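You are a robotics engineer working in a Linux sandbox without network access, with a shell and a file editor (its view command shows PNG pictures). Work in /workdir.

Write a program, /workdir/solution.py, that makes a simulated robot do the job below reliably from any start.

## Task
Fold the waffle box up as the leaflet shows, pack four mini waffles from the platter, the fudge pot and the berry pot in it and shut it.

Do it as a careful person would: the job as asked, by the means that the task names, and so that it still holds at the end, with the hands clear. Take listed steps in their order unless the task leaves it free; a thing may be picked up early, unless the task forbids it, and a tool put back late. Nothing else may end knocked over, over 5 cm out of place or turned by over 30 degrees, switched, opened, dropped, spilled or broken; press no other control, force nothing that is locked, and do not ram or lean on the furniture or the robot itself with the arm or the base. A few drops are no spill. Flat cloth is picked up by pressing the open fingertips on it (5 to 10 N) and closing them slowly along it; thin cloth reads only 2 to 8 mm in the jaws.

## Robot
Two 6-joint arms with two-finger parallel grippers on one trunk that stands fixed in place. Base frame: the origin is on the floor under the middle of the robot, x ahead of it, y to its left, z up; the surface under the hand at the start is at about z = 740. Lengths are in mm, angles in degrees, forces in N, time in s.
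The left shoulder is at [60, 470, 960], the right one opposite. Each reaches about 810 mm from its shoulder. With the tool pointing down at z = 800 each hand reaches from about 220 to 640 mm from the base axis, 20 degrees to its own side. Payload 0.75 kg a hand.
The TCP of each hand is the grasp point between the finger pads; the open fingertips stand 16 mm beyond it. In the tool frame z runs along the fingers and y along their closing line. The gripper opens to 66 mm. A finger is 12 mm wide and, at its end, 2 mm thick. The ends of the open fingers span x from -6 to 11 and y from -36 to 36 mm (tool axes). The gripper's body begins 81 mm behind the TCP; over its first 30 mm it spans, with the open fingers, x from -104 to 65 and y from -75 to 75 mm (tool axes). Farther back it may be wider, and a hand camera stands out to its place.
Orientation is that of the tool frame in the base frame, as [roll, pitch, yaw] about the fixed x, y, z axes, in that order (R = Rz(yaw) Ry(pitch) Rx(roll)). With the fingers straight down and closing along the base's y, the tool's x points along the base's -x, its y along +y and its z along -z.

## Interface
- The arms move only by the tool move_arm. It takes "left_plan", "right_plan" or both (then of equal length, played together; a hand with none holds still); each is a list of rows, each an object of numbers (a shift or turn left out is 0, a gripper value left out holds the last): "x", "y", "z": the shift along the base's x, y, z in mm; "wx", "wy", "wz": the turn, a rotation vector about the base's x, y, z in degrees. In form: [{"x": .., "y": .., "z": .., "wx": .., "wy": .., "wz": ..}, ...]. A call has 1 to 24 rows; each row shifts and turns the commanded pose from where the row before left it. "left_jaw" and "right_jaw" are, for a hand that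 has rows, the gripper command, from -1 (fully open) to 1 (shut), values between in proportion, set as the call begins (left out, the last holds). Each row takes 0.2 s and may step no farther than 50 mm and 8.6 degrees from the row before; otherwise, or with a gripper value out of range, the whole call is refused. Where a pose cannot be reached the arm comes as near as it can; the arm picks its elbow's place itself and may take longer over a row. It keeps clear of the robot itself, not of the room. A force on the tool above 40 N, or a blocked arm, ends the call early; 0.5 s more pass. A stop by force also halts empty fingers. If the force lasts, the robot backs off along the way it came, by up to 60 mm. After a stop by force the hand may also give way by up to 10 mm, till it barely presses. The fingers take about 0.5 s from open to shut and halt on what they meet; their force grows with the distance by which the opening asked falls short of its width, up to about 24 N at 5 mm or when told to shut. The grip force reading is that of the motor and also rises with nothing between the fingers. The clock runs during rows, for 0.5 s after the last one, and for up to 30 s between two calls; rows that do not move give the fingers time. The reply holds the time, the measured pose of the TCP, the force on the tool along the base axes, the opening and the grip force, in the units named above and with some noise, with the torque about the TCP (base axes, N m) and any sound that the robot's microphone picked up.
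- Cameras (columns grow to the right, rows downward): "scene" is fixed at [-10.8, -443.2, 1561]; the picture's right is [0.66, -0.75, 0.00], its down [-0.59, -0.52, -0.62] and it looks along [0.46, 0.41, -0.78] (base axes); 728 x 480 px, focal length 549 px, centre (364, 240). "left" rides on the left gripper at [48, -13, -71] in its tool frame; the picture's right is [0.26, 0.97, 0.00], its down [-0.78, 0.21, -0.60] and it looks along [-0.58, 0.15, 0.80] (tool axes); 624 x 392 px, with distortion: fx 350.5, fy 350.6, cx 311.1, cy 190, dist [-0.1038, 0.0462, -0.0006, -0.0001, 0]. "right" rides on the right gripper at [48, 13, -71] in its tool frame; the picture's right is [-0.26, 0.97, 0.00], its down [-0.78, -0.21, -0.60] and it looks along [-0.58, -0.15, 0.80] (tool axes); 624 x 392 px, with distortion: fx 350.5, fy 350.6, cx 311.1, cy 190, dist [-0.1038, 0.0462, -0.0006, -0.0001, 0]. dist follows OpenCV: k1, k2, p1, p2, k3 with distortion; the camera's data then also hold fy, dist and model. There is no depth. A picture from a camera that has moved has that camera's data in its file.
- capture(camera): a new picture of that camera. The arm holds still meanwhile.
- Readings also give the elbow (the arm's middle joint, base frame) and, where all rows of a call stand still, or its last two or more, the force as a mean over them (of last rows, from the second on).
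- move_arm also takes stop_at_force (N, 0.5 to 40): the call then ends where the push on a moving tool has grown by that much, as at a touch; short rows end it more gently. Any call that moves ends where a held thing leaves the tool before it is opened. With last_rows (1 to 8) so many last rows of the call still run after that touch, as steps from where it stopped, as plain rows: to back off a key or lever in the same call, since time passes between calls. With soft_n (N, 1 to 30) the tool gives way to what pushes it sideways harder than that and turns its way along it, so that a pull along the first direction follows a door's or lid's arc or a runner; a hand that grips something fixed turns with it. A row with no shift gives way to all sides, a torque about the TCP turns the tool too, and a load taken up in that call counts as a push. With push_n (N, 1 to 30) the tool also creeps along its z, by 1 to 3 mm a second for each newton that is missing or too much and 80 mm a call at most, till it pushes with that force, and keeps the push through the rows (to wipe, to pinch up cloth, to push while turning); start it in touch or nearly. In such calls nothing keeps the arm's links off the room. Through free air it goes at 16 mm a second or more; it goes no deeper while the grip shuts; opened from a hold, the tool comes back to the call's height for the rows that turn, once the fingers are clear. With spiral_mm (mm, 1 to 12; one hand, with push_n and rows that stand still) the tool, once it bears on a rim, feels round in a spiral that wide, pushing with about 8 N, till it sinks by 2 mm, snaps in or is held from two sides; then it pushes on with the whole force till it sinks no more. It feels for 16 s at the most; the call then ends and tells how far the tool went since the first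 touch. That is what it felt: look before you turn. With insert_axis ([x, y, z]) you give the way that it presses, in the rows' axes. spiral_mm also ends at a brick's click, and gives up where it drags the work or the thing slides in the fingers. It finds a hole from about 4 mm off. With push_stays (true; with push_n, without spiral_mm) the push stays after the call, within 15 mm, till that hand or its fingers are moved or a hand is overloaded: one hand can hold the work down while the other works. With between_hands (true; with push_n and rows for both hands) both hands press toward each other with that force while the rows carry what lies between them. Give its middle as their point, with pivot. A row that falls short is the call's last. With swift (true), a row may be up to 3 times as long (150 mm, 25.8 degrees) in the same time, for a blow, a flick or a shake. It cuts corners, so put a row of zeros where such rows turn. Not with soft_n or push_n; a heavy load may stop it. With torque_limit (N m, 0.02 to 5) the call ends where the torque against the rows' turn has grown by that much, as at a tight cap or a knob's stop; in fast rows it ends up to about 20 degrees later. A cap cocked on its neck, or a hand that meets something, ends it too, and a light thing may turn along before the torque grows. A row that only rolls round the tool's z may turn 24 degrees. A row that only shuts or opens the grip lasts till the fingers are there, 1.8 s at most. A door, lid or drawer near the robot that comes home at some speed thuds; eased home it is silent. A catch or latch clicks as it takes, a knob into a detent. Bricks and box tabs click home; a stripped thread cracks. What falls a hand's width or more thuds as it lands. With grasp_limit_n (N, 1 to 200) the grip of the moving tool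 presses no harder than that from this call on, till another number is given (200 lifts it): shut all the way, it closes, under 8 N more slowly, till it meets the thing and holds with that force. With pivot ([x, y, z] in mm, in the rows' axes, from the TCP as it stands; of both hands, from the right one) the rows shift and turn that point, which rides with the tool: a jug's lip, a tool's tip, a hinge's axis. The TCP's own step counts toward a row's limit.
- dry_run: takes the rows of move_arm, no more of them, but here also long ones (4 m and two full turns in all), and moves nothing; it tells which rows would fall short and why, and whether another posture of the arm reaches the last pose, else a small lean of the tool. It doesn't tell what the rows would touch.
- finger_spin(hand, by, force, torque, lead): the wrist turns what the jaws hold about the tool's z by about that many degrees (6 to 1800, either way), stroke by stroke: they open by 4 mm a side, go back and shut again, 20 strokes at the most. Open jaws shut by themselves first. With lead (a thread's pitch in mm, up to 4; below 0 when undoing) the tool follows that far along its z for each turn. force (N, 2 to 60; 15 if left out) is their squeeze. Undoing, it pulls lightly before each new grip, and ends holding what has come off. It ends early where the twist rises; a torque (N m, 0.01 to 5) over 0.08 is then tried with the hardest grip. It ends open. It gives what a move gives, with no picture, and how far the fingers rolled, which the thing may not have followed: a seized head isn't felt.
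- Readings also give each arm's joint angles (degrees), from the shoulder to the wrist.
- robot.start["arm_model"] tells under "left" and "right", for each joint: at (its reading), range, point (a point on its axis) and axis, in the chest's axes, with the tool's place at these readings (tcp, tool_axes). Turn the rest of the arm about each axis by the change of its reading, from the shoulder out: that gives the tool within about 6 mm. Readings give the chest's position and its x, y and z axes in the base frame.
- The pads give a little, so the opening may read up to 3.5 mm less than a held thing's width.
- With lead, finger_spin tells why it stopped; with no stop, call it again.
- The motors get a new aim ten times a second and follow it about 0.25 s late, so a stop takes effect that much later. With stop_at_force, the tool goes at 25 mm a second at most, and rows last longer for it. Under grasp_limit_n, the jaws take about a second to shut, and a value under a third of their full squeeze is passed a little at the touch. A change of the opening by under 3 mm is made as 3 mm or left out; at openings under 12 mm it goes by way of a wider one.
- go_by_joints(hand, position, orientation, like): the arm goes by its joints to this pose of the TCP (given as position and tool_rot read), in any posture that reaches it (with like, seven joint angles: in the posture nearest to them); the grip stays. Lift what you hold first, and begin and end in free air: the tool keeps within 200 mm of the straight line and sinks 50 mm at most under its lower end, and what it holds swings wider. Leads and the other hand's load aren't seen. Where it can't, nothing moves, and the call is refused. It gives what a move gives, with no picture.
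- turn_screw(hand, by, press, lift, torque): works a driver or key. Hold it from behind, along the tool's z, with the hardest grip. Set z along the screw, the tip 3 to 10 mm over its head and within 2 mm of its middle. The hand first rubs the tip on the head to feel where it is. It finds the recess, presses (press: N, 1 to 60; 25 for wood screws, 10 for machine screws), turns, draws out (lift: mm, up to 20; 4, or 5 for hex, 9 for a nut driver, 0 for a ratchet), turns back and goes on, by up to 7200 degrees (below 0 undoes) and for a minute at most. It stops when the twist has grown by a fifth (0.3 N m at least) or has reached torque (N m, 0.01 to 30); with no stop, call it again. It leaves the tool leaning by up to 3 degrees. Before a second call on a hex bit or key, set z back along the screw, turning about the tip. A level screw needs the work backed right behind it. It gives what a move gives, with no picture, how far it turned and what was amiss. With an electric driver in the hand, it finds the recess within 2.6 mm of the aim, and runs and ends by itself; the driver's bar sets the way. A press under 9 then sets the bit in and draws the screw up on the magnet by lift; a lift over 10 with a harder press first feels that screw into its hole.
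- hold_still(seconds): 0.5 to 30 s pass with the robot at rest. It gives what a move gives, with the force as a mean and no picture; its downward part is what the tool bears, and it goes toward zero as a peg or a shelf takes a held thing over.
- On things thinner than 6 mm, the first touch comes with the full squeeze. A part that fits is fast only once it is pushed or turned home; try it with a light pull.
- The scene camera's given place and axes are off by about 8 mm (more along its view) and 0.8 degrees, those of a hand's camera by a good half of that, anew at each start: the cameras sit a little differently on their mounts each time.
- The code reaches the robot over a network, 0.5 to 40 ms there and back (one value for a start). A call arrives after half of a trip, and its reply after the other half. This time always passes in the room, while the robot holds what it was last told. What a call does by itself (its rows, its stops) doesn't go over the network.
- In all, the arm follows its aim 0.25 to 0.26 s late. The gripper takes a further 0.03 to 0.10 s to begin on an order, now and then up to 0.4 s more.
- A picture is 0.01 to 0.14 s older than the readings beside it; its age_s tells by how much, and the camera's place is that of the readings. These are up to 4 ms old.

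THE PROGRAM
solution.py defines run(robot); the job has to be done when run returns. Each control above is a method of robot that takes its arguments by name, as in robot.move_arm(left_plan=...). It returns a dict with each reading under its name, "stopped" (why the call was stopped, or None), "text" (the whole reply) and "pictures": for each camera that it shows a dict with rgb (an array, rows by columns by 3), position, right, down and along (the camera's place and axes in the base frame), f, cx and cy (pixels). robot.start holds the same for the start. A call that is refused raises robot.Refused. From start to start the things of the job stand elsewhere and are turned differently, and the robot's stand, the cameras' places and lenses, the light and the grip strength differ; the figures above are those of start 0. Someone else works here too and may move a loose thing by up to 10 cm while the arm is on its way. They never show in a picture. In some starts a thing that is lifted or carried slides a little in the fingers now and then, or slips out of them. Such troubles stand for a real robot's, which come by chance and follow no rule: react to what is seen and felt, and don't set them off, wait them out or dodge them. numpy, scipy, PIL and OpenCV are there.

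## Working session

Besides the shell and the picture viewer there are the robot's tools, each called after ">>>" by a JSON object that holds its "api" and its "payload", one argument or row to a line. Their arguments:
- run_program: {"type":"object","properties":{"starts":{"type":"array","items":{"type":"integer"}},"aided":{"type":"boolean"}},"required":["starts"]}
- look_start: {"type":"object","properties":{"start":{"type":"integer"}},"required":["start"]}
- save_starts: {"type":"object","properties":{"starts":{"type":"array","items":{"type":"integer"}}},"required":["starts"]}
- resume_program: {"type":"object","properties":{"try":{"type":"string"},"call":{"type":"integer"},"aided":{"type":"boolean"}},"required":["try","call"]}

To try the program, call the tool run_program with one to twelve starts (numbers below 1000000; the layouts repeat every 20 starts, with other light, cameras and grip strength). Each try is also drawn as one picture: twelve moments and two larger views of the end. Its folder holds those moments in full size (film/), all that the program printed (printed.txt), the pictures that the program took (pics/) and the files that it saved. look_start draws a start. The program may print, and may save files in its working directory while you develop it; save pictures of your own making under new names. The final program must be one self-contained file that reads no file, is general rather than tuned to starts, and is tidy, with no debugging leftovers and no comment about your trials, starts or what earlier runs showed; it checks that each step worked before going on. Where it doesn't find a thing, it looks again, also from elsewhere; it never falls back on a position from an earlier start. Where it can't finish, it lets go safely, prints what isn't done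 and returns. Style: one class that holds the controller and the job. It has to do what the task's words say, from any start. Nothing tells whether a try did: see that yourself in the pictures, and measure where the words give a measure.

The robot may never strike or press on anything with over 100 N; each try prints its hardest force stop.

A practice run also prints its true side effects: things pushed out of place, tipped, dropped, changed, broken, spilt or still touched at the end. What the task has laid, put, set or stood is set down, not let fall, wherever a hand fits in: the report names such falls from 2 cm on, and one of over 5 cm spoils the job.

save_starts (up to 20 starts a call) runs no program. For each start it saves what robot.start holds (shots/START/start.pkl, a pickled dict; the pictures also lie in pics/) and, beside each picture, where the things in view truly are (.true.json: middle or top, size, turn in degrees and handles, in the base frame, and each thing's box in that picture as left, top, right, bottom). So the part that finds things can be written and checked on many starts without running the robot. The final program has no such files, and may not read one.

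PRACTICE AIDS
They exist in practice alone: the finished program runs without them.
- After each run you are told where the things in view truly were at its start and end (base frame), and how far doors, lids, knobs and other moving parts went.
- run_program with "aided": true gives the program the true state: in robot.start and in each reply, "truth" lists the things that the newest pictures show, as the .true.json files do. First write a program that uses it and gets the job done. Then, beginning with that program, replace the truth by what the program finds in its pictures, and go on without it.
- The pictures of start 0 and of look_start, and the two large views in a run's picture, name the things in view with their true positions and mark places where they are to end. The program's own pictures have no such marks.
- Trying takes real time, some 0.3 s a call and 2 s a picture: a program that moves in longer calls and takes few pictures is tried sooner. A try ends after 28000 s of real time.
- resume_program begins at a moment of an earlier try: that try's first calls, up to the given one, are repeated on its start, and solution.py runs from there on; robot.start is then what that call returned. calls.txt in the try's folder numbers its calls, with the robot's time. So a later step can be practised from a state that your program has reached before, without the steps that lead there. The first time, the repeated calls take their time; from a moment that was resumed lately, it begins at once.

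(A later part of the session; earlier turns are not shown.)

View /tmp/all0.png

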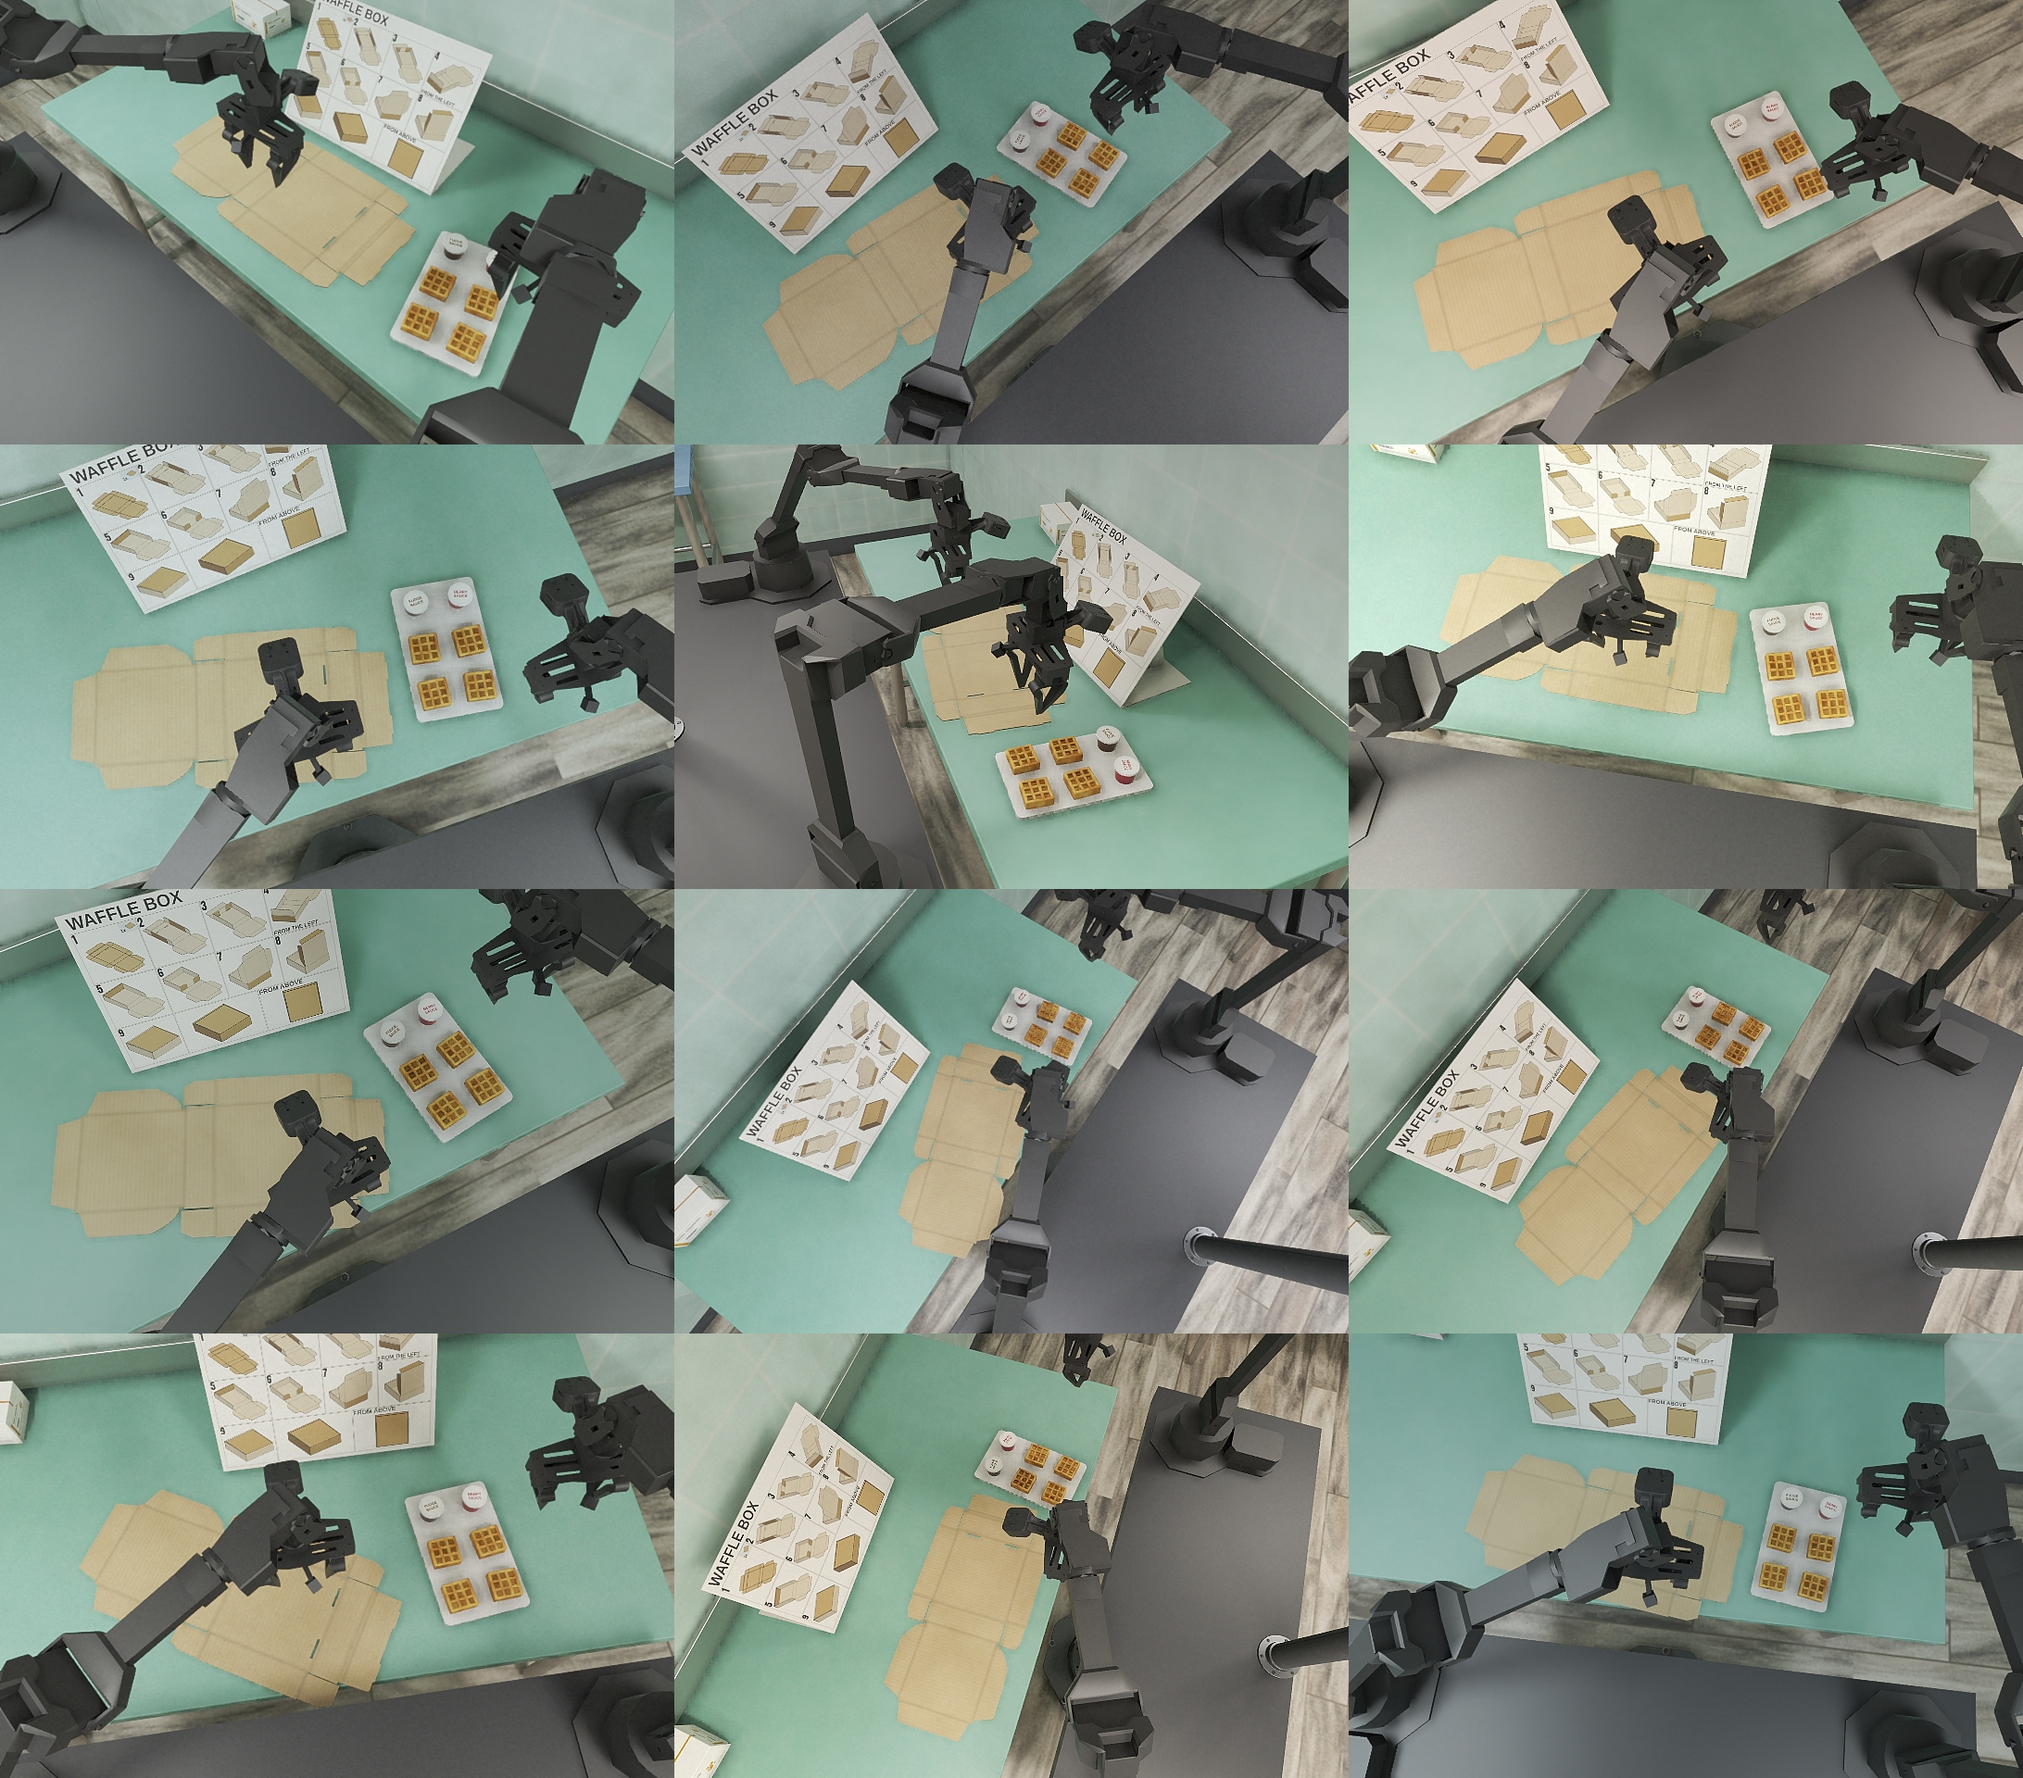

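View /tmp/all1.png

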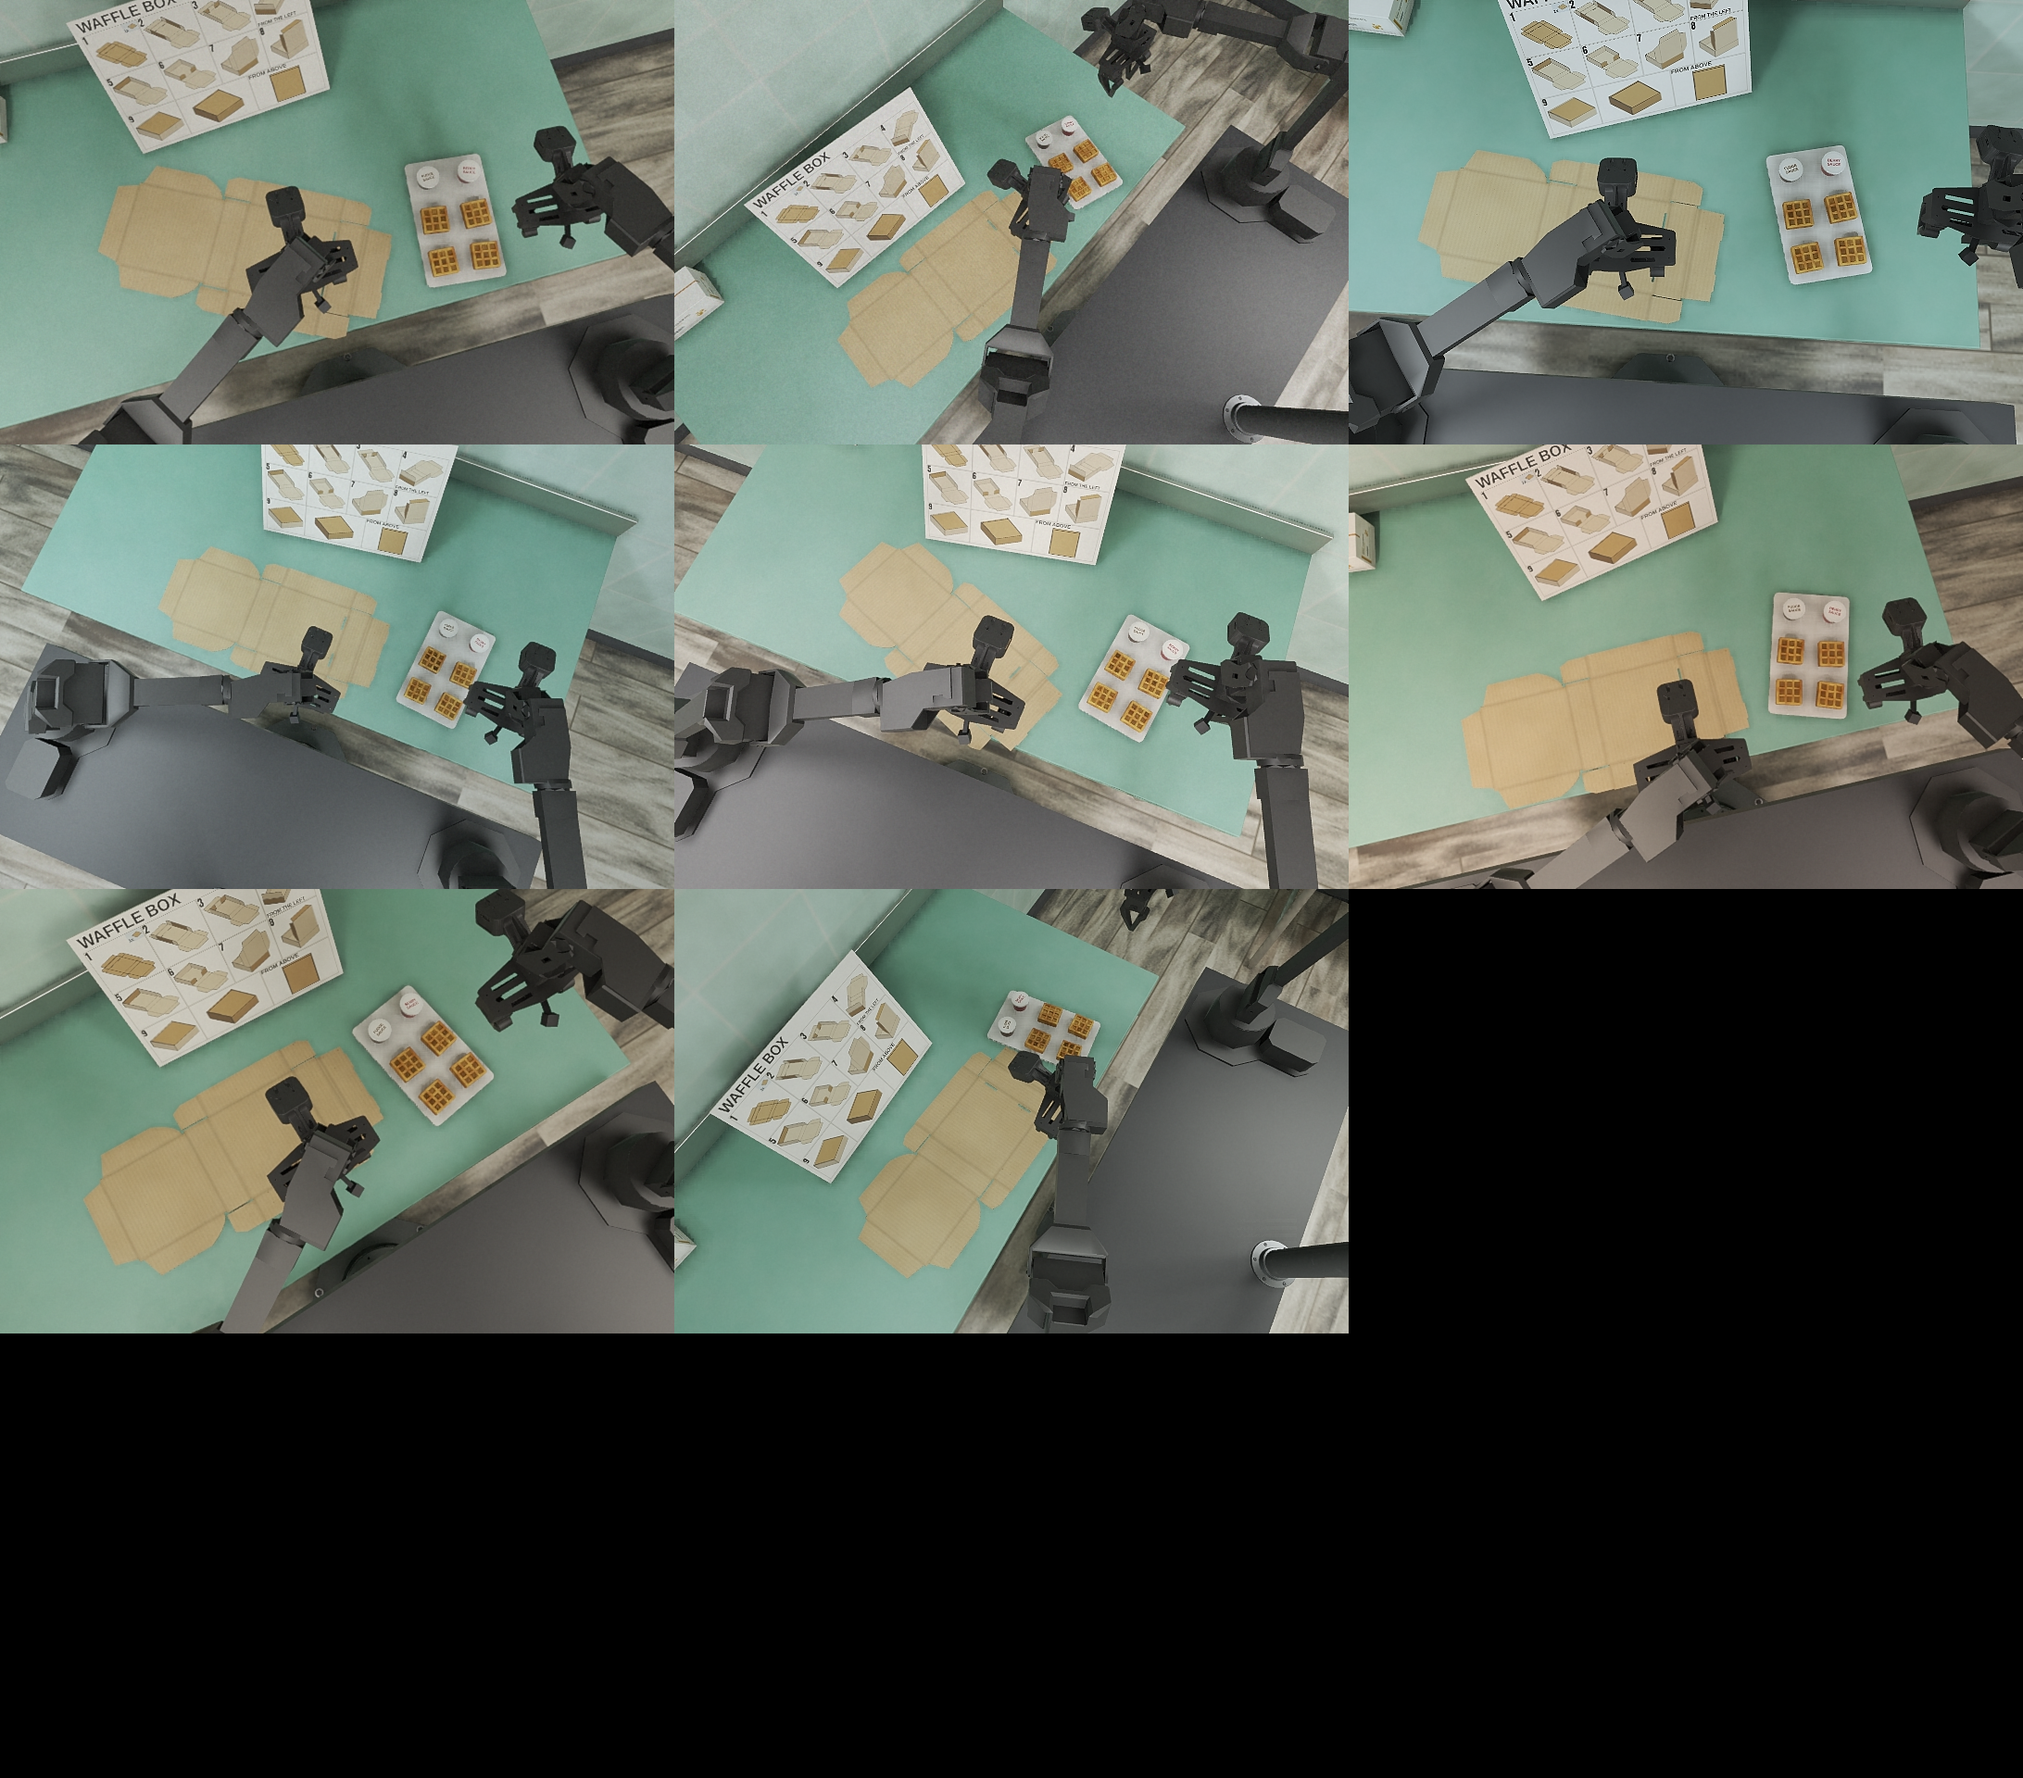

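```bash
cd /workdir; python3 -c "
import json, numpy as np
parts={}
for s in range(20):
    names={}
    for c in ['scene','left','right']:
        for t in json.load(open(f'shots/{s}/pics/000_{c}.true.json'))['things']:
            names[t['name']]=t
    b=names['waffle box']; c=np.array(b['centre']); 
    ax=None
    for n,t in names.items():
        if n=='waffle box front wall' or n=='waffle box back wall':
            a=np.array(t['axis']); 
    y=np.radians(b['yaw']); R=np.array([[np.cos(y),np.sin(y),0],[-np.sin(y),np.cos(y),0],[0,0,1]])
    for n,t in names.items():
        if 'pivot' in t:
            parts.setdefault(n,[]).append(np.r_[R@(np.array(t['centre'])-c),R@(np.array(t['pivot'])-c),R@np.array(t['axis']),t['shut_open'], (R@(np.array(t['handles'][0])-c)) if 'handles' in t else [0,0,0]])
        elif n not in ('mini waffle','fudge pot','berry pot','platter','waffle box','waffle box inside'): print(s,n,t)
np.set_printoptions(precision=1,suppress=True,linewidth=200)
for n,v in parts.items(): print(n,len(v),np.mean(v,0))
"
python3 -c "
import pickle
for s in range(20):
    d=pickle.load(open(f'/workdir/shots/{s}/start.pkl','rb'))
    p=d['pictures']
    print(s,d['left_position'],d['right_position'],p['scene']['position'],round(p['scene']['f']),p['scene']['rgb'].shape,p['left']['f'],p['left']['rgb'].shape,d['chest position'],d['arm_model']['left']['point'][1],d['arm_model']['right']['point'][1])
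"
```

```text
waffle box left side 20 [-117.1   -0.1    0.   -91.6   -0.1    0.    -0.     1.     0.    90.     0.     0.     0.     0. ]
waffle box left front ear 20 [-116.9 -122.5    0.  -117.6  -93.3    0.    -1.    -0.     0.    90.     0.  -106.6 -145.3    0. ]
waffle box left back ear 17 [-117.3  121.6    0.  -117.9   93.     0.     1.     0.     0.    90.     0.  -107.1  143.6    0. ]
waffle box front wall 20 [   0.  -122.3    0.     0.2  -96.7    0.    -1.    -0.     0.    90.     0.     0.     0.     0. ]
waffle box wall top 20 [   0.2 -151.2    0.     0.3 -147.6    0.    -1.    -0.     0.    90.     0.     0.     0.     0. ]
waffle box back wall 12 [ -0.1 122.2   0.   -0.2  96.6   0.    1.    0.    0.   90.    0.    0.    0.    0. ]
waffle box inner wall 20 [   0.2 -179.7    0.     0.2 -154.4    0.    -1.    -0.     0.    90.     0.     0.2 -196.9    0. ]
waffle box right front ear 8 [ 116.8 -122.5    0.   117.9  -93.2    0.    -1.    -0.     0.    90.     0.   113.  -145.3    0. ]
waffle box right side 4 [117.5   0.1   0.   92.   -0.    0.    0.   -1.    0.   90.    0.    0.    0.    0. ]
0 [350.6, 28.0, 974.3] [368.4, -417.5, 1021.0] [ -10.8 -443.2 1561. ] 549 (480, 728, 3) 350.5 (392, 624, 3) [0.2, 0.1, 959.9] [60.0, 470.0, 0.0] [60.0, -470.0, 0.0]
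1 [351.3, -8.6, 978.5] [373.0, -301.7, 1039.9] [ 133.7  154.5 1786. ] 562 (480, 728, 3) 350.5 (392, 624, 3) [0.0, 0.2, 959.9] [60.0, 470.0, 0.0] [60.0, -470.0, 0.0]
2 [288.0, 20.1, 1070.4] [319.5, -322.8, 984.6] [ 229.2   38.8 1850.9] 608 (480, 728, 3) 350.5 (392, 624, 3) [0.1, 0.2, 959.8] [60.0, 470.0, 0.0] [60.0, -470.0, 0.0]
3 [351.0, 26.0, 1022.0] [330.5, -347.7, 986.0] [ 247.5   11.6 1823. ] 647 (480, 728, 3) 350.5 (392, 624, 3) [0.1, 0.1, 960.1] [60.0, 470.0, 0.0] [60.0, -470.0, 0.0]
4 [350.4, 33.0, 997.9] [376.8, -305.0, 999.2] [  77.9 -951.5 1606.6] 659 (480, 728, 3) 350.5 (392, 624, 3) [0.0, -0.2, 960.0] [60.0, 470.0, 0.0] [60.0, -470.0, 0.0]
5 [351.6, -6.1, 981.7] [408.5, -439.4, 1003.6] [  82.3 -131.  1749.7] 583 (480, 728, 3) 350.5 (392, 624, 3) [0.1, 0.0, 959.9] [60.0, 470.0, 0.0] [60.0, -470.0, 0.0]
6 [286.4, -11.9, 943.8] [428.8, -358.9, 1022.2] [ 153.8   63.5 1756.1] 629 (480, 728, 3) 350.5 (392, 624, 3) [0.0, 0.2, 960.0] [60.0, 470.0, 0.0] [60.0, -470.0, 0.0]
7 [285.3, -33.4, 971.6] [372.5, -386.6, 1069.9] [ 215.8  175.8 1803.6] 424 (480, 728, 3) 350.5 (392, 624, 3) [0.1, 0.1, 960.0] [60.0, 470.0, 0.0] [60.0, -470.0, 0.0]
8 [286.8, -9.4, 943.9] [405.8, -373.8, 1073.3] [ 240.6  272.7 1793.5] 468 (480, 728, 3) 350.5 (392, 624, 3) [-0.2, -0.1, 959.9] [60.0, 470.0, 0.0] [60.0, -470.0, 0.0]
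9 [352.1, 4.5, 969.0] [394.1, -378.5, 1013.9] [  60.    -3.6 1760.1] 638 (480, 728, 3) 350.5 (392, 624, 3) [-0.0, -0.0, 960.1] [60.0, 470.0, 0.0] [60.0, -470.0, 0.0]
10 [285.3, -32.9, 943.1] [364.5, -419.1, 1020.0] [ 291.4  279.3 1775.5] 474 (480, 728, 3) 350.5 (392, 624, 3) [0.1, 0.0, 960.1] [60.0, 470.0, 0.0] [60.0, -470.0, 0.0]
11 [288.1, -3.7, 1045.1] [420.7, -353.5, 1055.6] [ 148.2  -65.5 1766.6] 532 (480, 728, 3) 350.5 (392, 624, 3) [0.1, 0.0, 959.9] [60.0, 470.0, 0.0] [60.0, -470.0, 0.0]
12 [350.5, 33.3, 1001.6] [346.7, -365.1, 968.0] [ 235.8    2.  1843. ] 598 (480, 728, 3) 350.5 (392, 624, 3) [-0.0, -0.1, 959.9] [60.0, 470.0, 0.0] [60.0, -470.0, 0.0]
13 [351.5, -3.8, 970.1] [423.5, -365.0, 1018.6] [ 190.8  271.4 1774.7] 457 (480, 728, 3) 350.5 (392, 624, 3) [0.1, -0.1, 959.9] [60.0, 470.0, 0.0] [60.0, -470.0, 0.0]
14 [350.1, 39.2, 1024.4] [419.8, -415.0, 1037.7] [ 220.   -52.1 1848.7] 628 (480, 728, 3) 350.5 (392, 624, 3) [0.1, -0.1, 960.0] [60.0, 470.0, 0.0] [60.0, -470.0, 0.0]
15 [287.5, 5.8, 943.7] [372.5, -353.0, 1020.7] [ 234.7 -106.4 1821.1] 467 (480, 728, 3) 350.5 (392, 624, 3) [0.0, -0.1, 960.0] [60.0, 470.0, 0.0] [60.0, -470.0, 0.0]
16 [288.2, 0.6, 1054.3] [406.9, -335.8, 1058.8] [ 173.2 -110.8 1795.9] 511 (480, 728, 3) 350.5 (392, 624, 3) [-0.0, -0.1, 960.1] [60.0, 470.0, 0.0] [60.0, -470.0, 0.0]
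17 [287.8, 5.9, 1045.5] [332.2, -342.6, 984.8] [ 292.7  -13.6 1833.5] 565 (480, 728, 3) 350.5 (392, 624, 3) [-0.1, 0.0, 960.0] [60.0, 470.0, 0.0] [60.0, -470.0, 0.0]
18 [352.2, 4.1, 994.5] [391.8, -338.0, 1075.7] [ 294.4   26.5 1770.5] 575 (480, 728, 3) 350.5 (392, 624, 3) [0.2, 0.1, 959.8] [60.0, 470.0, 0.0] [60.0, -470.0, 0.0]
19 [286.6, -15.6, 943.0] [360.4, -445.3, 1051.5] [ 221.9  283.4 1739.3] 478 (480, 728, 3) 350.5 (392, 624, 3) [0.1, -0.0, 960.0] [60.0, 470.0, 0.0] [60.0, -470.0, 0.0]
```

```bash
cd /workdir; python3 -c "
from PIL import Image
im=Image.open('shots/2/pics/000_scene.png').crop((0,0,300,240)).resize((1500,1200),Image.LANCZOS); im.save('/tmp/l.png')
"
```

```text
(no output)
```

View /tmp/l.png

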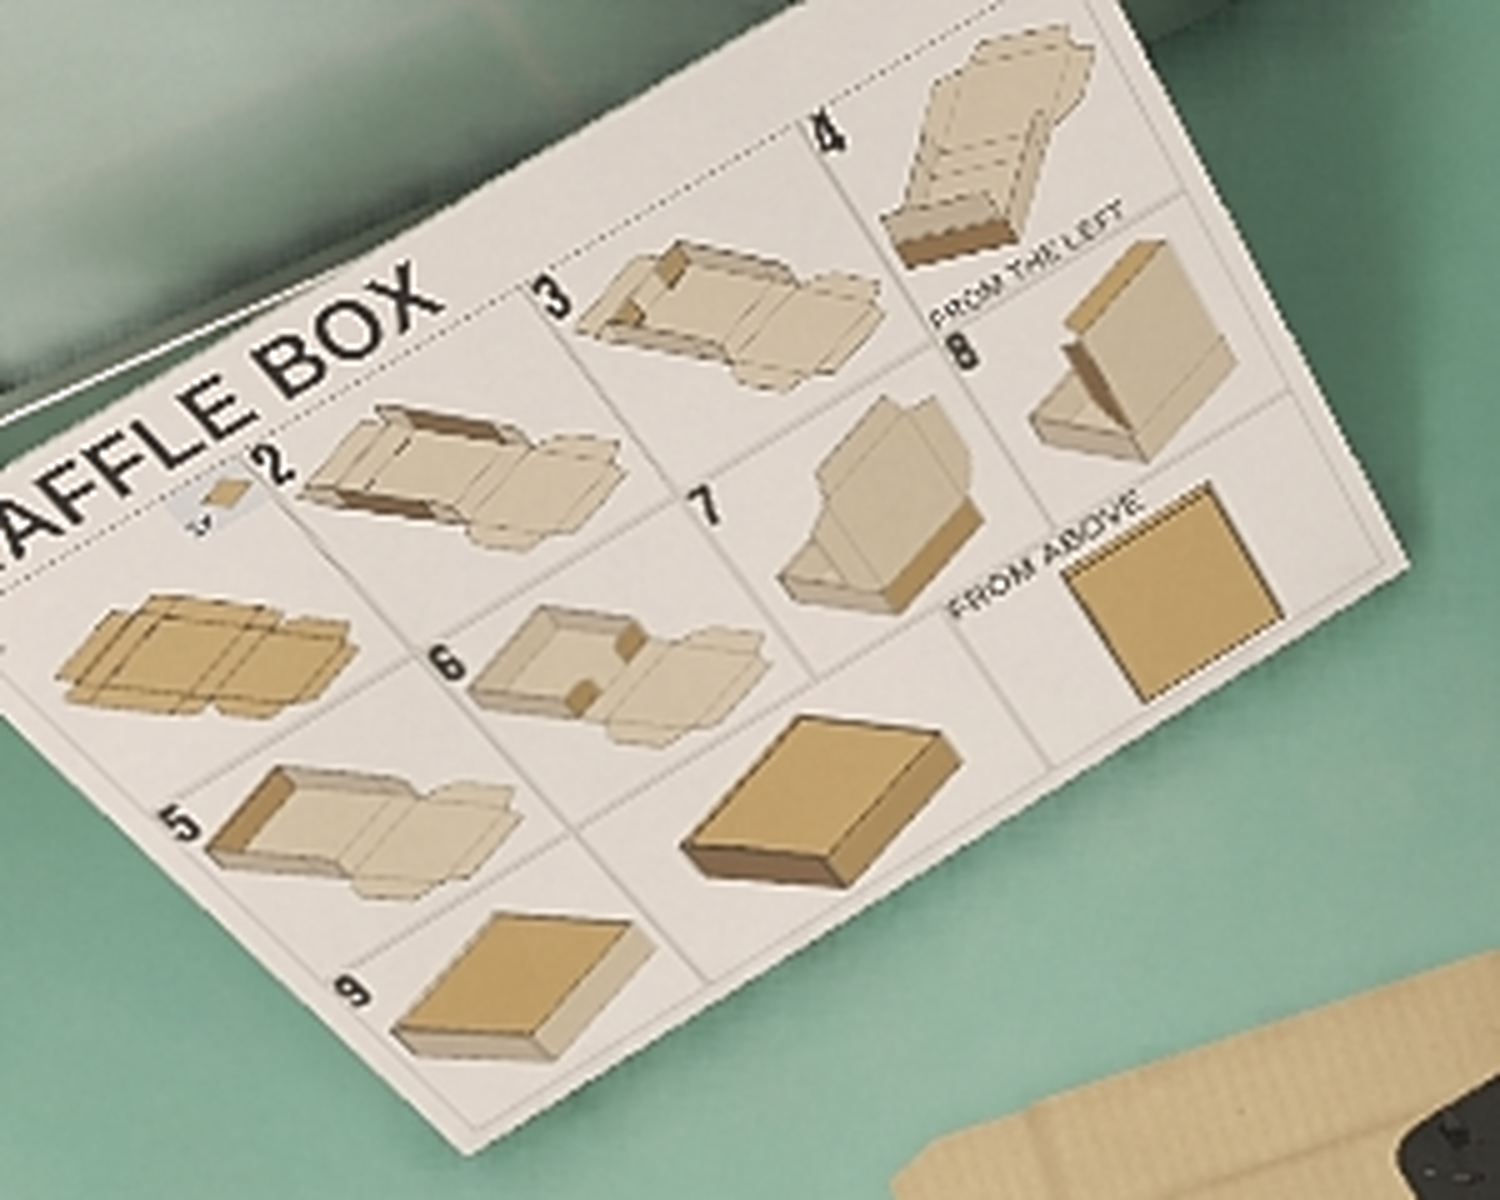

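```bash
mkdir -p /workdir/dev && cd /workdir && cat > solution.py <<'EOF'
import numpy as np, time, os, pickle
from scipy.spatial.transform import Rotation as Rot
def R_of(rpy): return Rot.from_euler('xyz', rpy, degrees=True).as_matrix()
def run(robot):
    print(os.getcwd(), os.listdir('.'), os.path.exists('/workdir/dev'))
    print([a for a in dir(robot) if not a.startswith('_')])
    st = robot.start
    cmd = {h:[np.array(st[h+'_position']), R_of(st[h+'_tool_rot'])] for h in ('left','right')}
    def go(h,p,R,jaw=None):
        p=np.array(p,float)
        d=p-cmd[h][0]; w=Rot.from_matrix(R@cmd[h][1].T).as_rotvec(degrees=True)
        n=int(max(1,np.ceil(np.linalg.norm(d)/30),np.ceil(np.linalg.norm(w)/7)))
        rows=[dict(x=d[0]/n,y=d[1]/n,z=d[2]/n,wx=w[0]/n,wy=w[1]/n,wz=w[2]/n)]*n+[{}]
        kw={h+'_plan':rows}
        if jaw is not None: kw[h+'_jaw']=jaw
        t=time.time()
        r=robot.move_arm(**kw)
        cmd[h]=[p,R]
        e=Rot.from_matrix(R_of(r[h+'_tool_rot'])@R.T).as_rotvec(degrees=True)
        print(h,'cmd',p,'err',np.round(np.array(r[h+'_position'])-p,1),np.round(e,1),'F',r[h+'_contact_force'],r['stopped'],list(r['pictures'].keys()),round(time.time()-t,2),r['t'])
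        return r
    D=R_of([180,0,180])
    r=go('left',[400,100,950],D)
    print(r['text']); print([k for k in r])
    t=time.time(); c=robot.capture(camera='left'); print(time.time()-t, c['text'], list(c))
    r=go('left',[400,100,950],D)
    r=go('left',[400,100,950],D)
    Ry=lambda a: Rot.from_euler('y',a,degrees=True).as_matrix()
    Rz=lambda a: Rot.from_euler('z',a,degrees=True).as_matrix()
    r=go('left',[520,130,930],Ry(-35)@D)
    robot.capture(camera='left')
    r=go('left',[380,330,930],D,jaw=1)
    robot.capture(camera='left')
    r=go('right',[380,-300,1000],D,jaw=0)
    robot.capture(camera='right')
    c=robot.capture(camera='scene')
    print(c.get('truth'))
    r=go('left',[350,150,900],Ry(20)@D,jaw=1)
    robot.capture(camera='left')
    print(robot.dry_run(left_plan=[dict(x=300,y=-300,z=-100)])['text'])
EOF
```

```text
(no output)
```

>>> {"api": "run_program", "payload": {
  "starts": [3],
  "aided": true
}}

```text
start 3: the program ran to its end; ended at 11 s after 14 calls; force stops 0; side effects: none; picture: runs/002_start3/film.png
truly, at the start (base frame, mm): waffle box middle [473.0, 55.0, 741.0], turned -14.0 degrees; mini waffle middle [399.0, -221.0, 758.0], turned -96.0 degrees; waffle box inside top [473.0, 56.0, 743.0], turned -14.0 degrees; mini waffle middle [387.0, -305.0, 758.0], turned -101.0 degrees; mini waffle middle [472.0, -317.0, 758.0], turned -95.0 degrees; mini waffle middle [484.0, -234.0, 758.0], turned -100.0 degrees; fudge pot middle [569.0, -246.0, 764.0], turned -89.0 degrees; berry pot middle [557.0, -329.0, 764.0], turned -109.0 degrees; waffle box left side middle [359.0, 84.0, 741.0], turned to 0.0 degrees (shut 90.0, open 0.0); waffle box left front ear middle [329.0, -35.0, 741.0], turned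 to -0.0 degrees (shut 90.0, open 0.0); platter middle [477.0, -275.0, 744.0], turned -98.0 degrees; waffle box front wall middle [442.0, -64.0, 741.0], turned to -0.0 degrees (shut 90.0, open 0.0); waffle box wall top middle [435.0, -92.0, 741.0], turned to -0.0 degrees (shut 90.0, open 0.0); waffle box inner wall middle [428.0, -119.0, 741.0], turned to 0.0 degrees (shut 90.0, open 0.0); waffle box left back ear middle [389.0, 202.0, 741.0], turned to 0.0 degrees (shut 90.0, open 0.0); waffle box back wall middle [503.0, 173.0, 741.0], turned to -0.0 degrees (shut 90.0, open 0.0)
truly, at the end (base frame, mm): waffle box middle [473.0, 55.0, 741.0], turned -14.0 degrees; mini waffle middle [399.0, -221.0, 758.0], turned -96.0 degrees; waffle box inside top [473.0, 56.0, 743.0], turned -14.0 degrees; mini waffle middle [387.0, -305.0, 758.0], turned -101.0 degrees; mini waffle middle [472.0, -317.0, 758.0], turned -95.0 degrees; mini waffle middle [484.0, -234.0, 758.0], turned -100.0 degrees; fudge pot middle [569.0, -246.0, 764.0], turned -89.0 degrees; berry pot middle [557.0, -329.0, 764.0], turned -109.0 degrees; waffle box left side middle [359.0, 84.0, 741.0], turned to 0.0 degrees (shut 90.0, open 0.0); waffle box back wall middle [503.0, 173.0, 741.0], turned to -0.0 degrees (shut 90.0, open 0.0); waffle box left lid wing middle [429.0, 316.0, 741.0], turned to 0.0 degrees (shut 90.0, open 0.0); waffle box left front ear middle [329.0, -35.0, 741.0], turned to -0.0 degrees (shut 90.0, open 0.0); platter middle [477.0, -275.0, 744.0], turned -98.0 degrees; waffle box lid middle [532.0, 287.0, 741.0], turned to 0.0 degrees (shut 90.0, open 0.0); waffle box front wall middle [442.0, -64.0, 741.0], turned to -0.0 degrees (shut 90.0, open 0.0); waffle box wall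 top middle [435.0, -92.0, 741.0], turned to -0.0 degrees (shut 90.0, open 0.0)
truly, parts that move: waffle box left side turns from 90 (shut) to 0 (open) degrees: 0 at the start, 0 to 0 on the way, 0 at the end; waffle box left front ear turns from 90 (shut) to 0 (open) degrees: -0 at the start, -0 to -0 on the way, -0 at the end; waffle box front wall turns from 90 (shut) to 0 (open) degrees: -0 at the start, -0 to -0 on the way, -0 at the end; waffle box wall top turns from 90 (shut) to 0 (open) degrees: -0 at the start, -0 to -0 on the way, -0 at the end; waffle box inner wall turns from 90 (shut) to 0 (open) degrees: 0 at the start, 0 to 0 on the way, 0 at the end; waffle box left back ear turns from 90 (shut) to 0 (open) degrees: 0 at the start, 0 to 0 on the way, 0 at the end; waffle box back wall turns from 90 (shut) to 0 (open) degrees: -0 at the start, -0 to -0 on the way, -0 at the end; waffle box right side turns from 90 (shut) to 0 (open) degrees: 0 at the start, 0 to 0 on the way, 0 at the end
5.0, 758.0], 'size': [52.0, 52.0, 20.0], 'yaw': -101.0, 'tilt': 0, 'foot_top_z': [748.0, 768.0]}, {'name': 'mini waffle', 'centre': [472.0, -317.0, 758.0], 'size': [52.0, 52.0, 20.0], 'yaw': -95.0, 'tilt': 0, 'foot_top_z': [748.0, 768.0]}, {'name': 'mini waffle', 'centre': [484.0, -234.0, 758.0], 'size': [52.0, 52.0, 20.0], 'yaw': -100.0, 'tilt': 0, 'foot_top_z': [748.0, 768.0]}, {'name': 'fudge pot', 'centre': [569.0, -246.0, 764.0], 'size': [46.0, 46.0, 32.0], 'yaw': -89.0, 'tilt': 0, 'foot_top_z': [748.0, 780.0]}, {'name': 'berry pot', 'centre': [557.0, -329.0, 764.0], 'size': [46.0, 46.0, 32.0], 'yaw': -109.0, 'tilt': 0, 'foot_top_z': [748.0, 780.0]}, {'name': 'waffle box left lid wing', 'centre': [429.0, 316.0, 741.0], 'handles': [[417.0, 331.0, 741.0]], 'moves':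 'turns', 'axis': [0.25, 0.97, 0.0], 'pivot': [447.0, 308.0, 741.0], 'now': 0.0, 'shut_open': [90.0, 0.0]}, {'name': 'waffle box left back ear', 'centre': [389.0, 202.0, 741.0], 'handles': [[405.0, 220.0, 741.0]], 'moves': 'turns', 'axis': [0.97, -0.25, 0.0], 'pivot': [381.0, 174.0, 741.0], 'now': 0.0, 'shut_open': [90.0, 0.0]}, {'name': 'waffle box lid', 'centre': [532.0, 287.0, 741.0], 'moves': 'turns', 'axis': [0.97, -0.25, 0.0], 'pivot': [509.0, 198.0, 741.0], 'now': 0.0, 'shut_open': [90.0, 0.0]}, {'name': 'waffle box lid flap', 'centre': [559.0, 396.0, 741.0], 'handles': [[563.0, 409.0, 741.0]], 'moves': 'turns', 'axis': [0.97, -0.25, 0.0], 'pivot': [554.0, 375.0, 741.0], 'now': 0.0, 'shut_open': [90.0, 0.0]}, {'name': 'waffle box back wall', 'centre': [503.0, 173.0, 741.0], 'moves': 'turns', 'axis': [0.97, -0.25, 0.0], 'pivot': [496.0, 148.0, 741.0], 'now': -0.0, 'shut_open': [90.0, 0.0]}, {'name': 'platter', 'centre': [477.0, -275.0, 744.0], 'size': [160.0, 260.0, 8.0], 'yaw': -98.0, 'tilt': 0, 'foot_top_z': [740.0, 748.0]}, {'name': 'waffle box left side', 'centre': [359.0, 84.0, 741.0], 'moves': 'turns', 'axis': [0.25, 0.97, 0.0], 'pivot': [384.0, 77.0, 741.0], 'now': 0.0, 'shut_open': [90.0, 0.0]}, {'name': 'waffle box inner wall', 'centre': [428.0, -119.0, 741.0], 'handles': [[424.0, -136.0, 741.0]], 'moves': 'turns', 'axis': [-0.97, 0.25, 0.0], 'pivot': [435.0, -95.0, 741.0], 'now': 0.0, 'shut_open': [90.0, 0.0]}]
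left cmd [350. 150. 900.] err [-4.   3.1  4.4] [-0.5 -0.4  0.4] F [-3.0, 3.2, 0.1] None [] 1.28 11.3
left hand would fall short: row 1 (row 1: joint 2 at its end (1 is at the shoulder); short by 310.0 mm and 0.0 degrees; no clear posture reaches the last pose from here)
```

```bash
cd /workdir; ls -R runs; cut -c1-600 runs/002_start3/printed.txt; cat runs/002_start3/calls.txt | cut -c1-200; ls pics
```

```text
runs:
002_start3

runs/002_start3:
calls.txt
film
film.png
pics
printed.txt
solution.py

runs/002_start3/film:
00_0s.png
01_0s.png
02_5s.png
03_5s.png
04_5s.png
05_5s.png
06_9s.png
07_9s.png
08_9s.png
09_9s.png
10_11s.png
11_11s.png

runs/002_start3/pics:
000_left.json
000_left.png
000_right.json
000_right.png
000_scene.json
000_scene.png
002_left.json
002_left.png
007_left.json
007_left.png
009_left.json
009_left.png
011_right.json
011_right.png
012_scene.json
012_scene.png
014_left.json
014_left.png
/workdir/runs/002_start3 ['.link', 'solution.py', 'printed.txt', 'pics'] True
['Refused', 'start']
left cmd [400. 100. 950.] err [ 1.1  0.8 -6.8] [0.6 1.  0.3] F [5.6, -5.5, -0.4] None [] 0.89 1.6
t: 1.6
left_position: [401.1, 100.8, 943.2]
left_tool_rot: [179.4, -1.0, -179.7]
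left_contact_force: [5.6, -5.5, -0.4]
left_moment: [0.04, 0.03, -0.01]
left_finger_gap: 66.1
left_finger_force: 0.1
left_joint angles: [47.1, 32.0, 0.0, 65.7, 0.3, 83.5, 47.4]
left_elbow: [202.1, 316.9, 1183.1]
right_position: [330.5, -347.7, 985.9]
right_tool_rot: [-179.7, -0.6, -179.9]
right_contact_force: [0.0, 0.0, -0.4]
right_moment: [-0.01, -0.03, 0.0]
right_finger_gap: 66.1
right_finger_force: 0.1
right_joint angles: [24.4, -9.3, 0.0, 114.8, 0.0, 75.2, 24.3]
right_elbow: [68.9, -465.9, 1265.9]
left joints allow a turn about the tool's z of: [220.0, -120.0]
chest position: [0.1, 0.1, 960.1]
chest axes: [[1.0, 0.0, 0.0], [0.0, 1.0, 0.0], [0.0, 0.0, 1.0]]
['stopped', 'text', 't', 'left_position', 'left_tool_rot', 'left_contact_force', 'left_moment', 'left_finger_gap', 'left_finger_force', 'left_joint angles', 'left_elbow', 'right_position', 'right_tool_rot', 'right_contact_force', 'right_moment', 'right_finger_gap', 'right_finger_force', 'right_joint angles', 'right_elbow', "left joints allow a turn about the tool's z of", 'chest position', 'chest axes', 'truth', 'pictures']
0.595954179763794 taken ['stopped', 'text', 'taken', 'truth', 'pictures']
left cmd [400. 100. 950.] err [ 1.   0.8 -6.7] [0.6 1.  0.3] F [5.0, -6.1, 1.0] None [] 0.54 2.5
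left cmd [400. 100. 950.] err [ 0.9  0.8 -6.6] [0.6 1.  0.3] F [5.5, -6.1, 0.0] None [] 0.63 3.5
left cmd [520. 130. 930.] err [-0.9  1.5 -1.8] [ 0.1  0.4 -0.5] F [2.6, -2.6, -0.7] None [] 1.05 5.2
left cmd [380. 330. 930.] err [0.1 0.1 1.7] [-0.6  0.6  0. ] F [3.9, -2.6, 0.0] None [] 1.55 7.7
right cmd [ 380. -300. 1000.] err [ 0.  -2.1 -1.3] [0. 0. 0.] F [-2.2, -1.7, -1.6] None [] 0.85 9.1
[{'name': 'waffle box', 'centre': [473.0, 55.0, 741.0], 'size': [183.0, 193.0, 3.0], 'yaw': -14.0, 'tilt': 0, 'foot_top_z': [740.0, 743.0]}, {'name': 'mini waffle', 'centre': [399.0, -221.0, 758.0], 'size': [52.0, 52.0, 20.0], 'yaw': -96.0, 'tilt': 0, 'foot_top_z': [748.0, 768.0]}, {'name': 'waffle box inside', 'top': [473.0, 56.0, 743.0], 'size': [156.0, 156.0], 'yaw': -14.0}, {'name': 'mini waffle', 'centre': [387.0, -305.0, 758.0], 'size': [52.0, 52.0, 20.0], 'yaw': -101.0, 'tilt': 0, 'foot_top_z': [748.0, 768.0]}, {'name': 'mini waffle', 'centre': [472.0, -317.0, 758.0], 'size': [52.0, 52.
left cmd [350. 150. 900.] err [-4.   3.1  4.4] [-0.5 -0.4  0.4] F [-3.0, 3.2, 0.1] None [] 1.28 11.3
left hand would fall short: row 1 (row 1: joint 2 at its end (1 is at the shoulder); short by 310.0 mm and 0.0 degrees; no clear posture reaches the last pose from here)
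1 1.6 s move_arm
2 1.6 s capture
3 2.5 s move_arm
4 3.5 s move_arm
5 5.2 s move_arm
6 5.2 s capture
7 7.7 s move_arm
8 7.8 s capture
9 9.1 s move_arm
10 9.1 s capture
11 9.1 s capture
12 11.3 s move_arm
13 11.3 s capture
14 11.3 s dry_run
```

```bash
cd /workdir; cat > dev/mont.py <<'EOF'
import sys
from PIL import Image, ImageDraw
def mont(files,out,cols=2,scale=1.0):
    ims=[Image.open(f).convert('RGB') for f in files]
    w=max(i.width for i in ims); h=max(i.height for i in ims)
    w,h=int(w*scale),int(h*scale)
    W=Image.new('RGB',(w*cols,h*((len(ims)+cols-1)//cols)))
    for k,(i,f) in enumerate(zip(ims,files)):
        i=i.resize((int(i.width*scale),int(i.height*scale)),Image.LANCZOS)
        ImageDraw.Draw(i).text((3,3),f.split('/')[-1][:-4],fill=(255,0,0))
        W.paste(i,((k%cols)*w,(k//cols)*h))
    W.save(out)
if __name__=='__main__':
    mont(sys.argv[3:],'/tmp/m.png',int(sys.argv[1]),float(sys.argv[2]))
EOF
P=runs/002_start3/pics; python3 dev/mont.py 2 1.3 $P/007_left.png $P/009_left.png $P/012_scene.png $P/014_left.png
```

```text
(no output)
```

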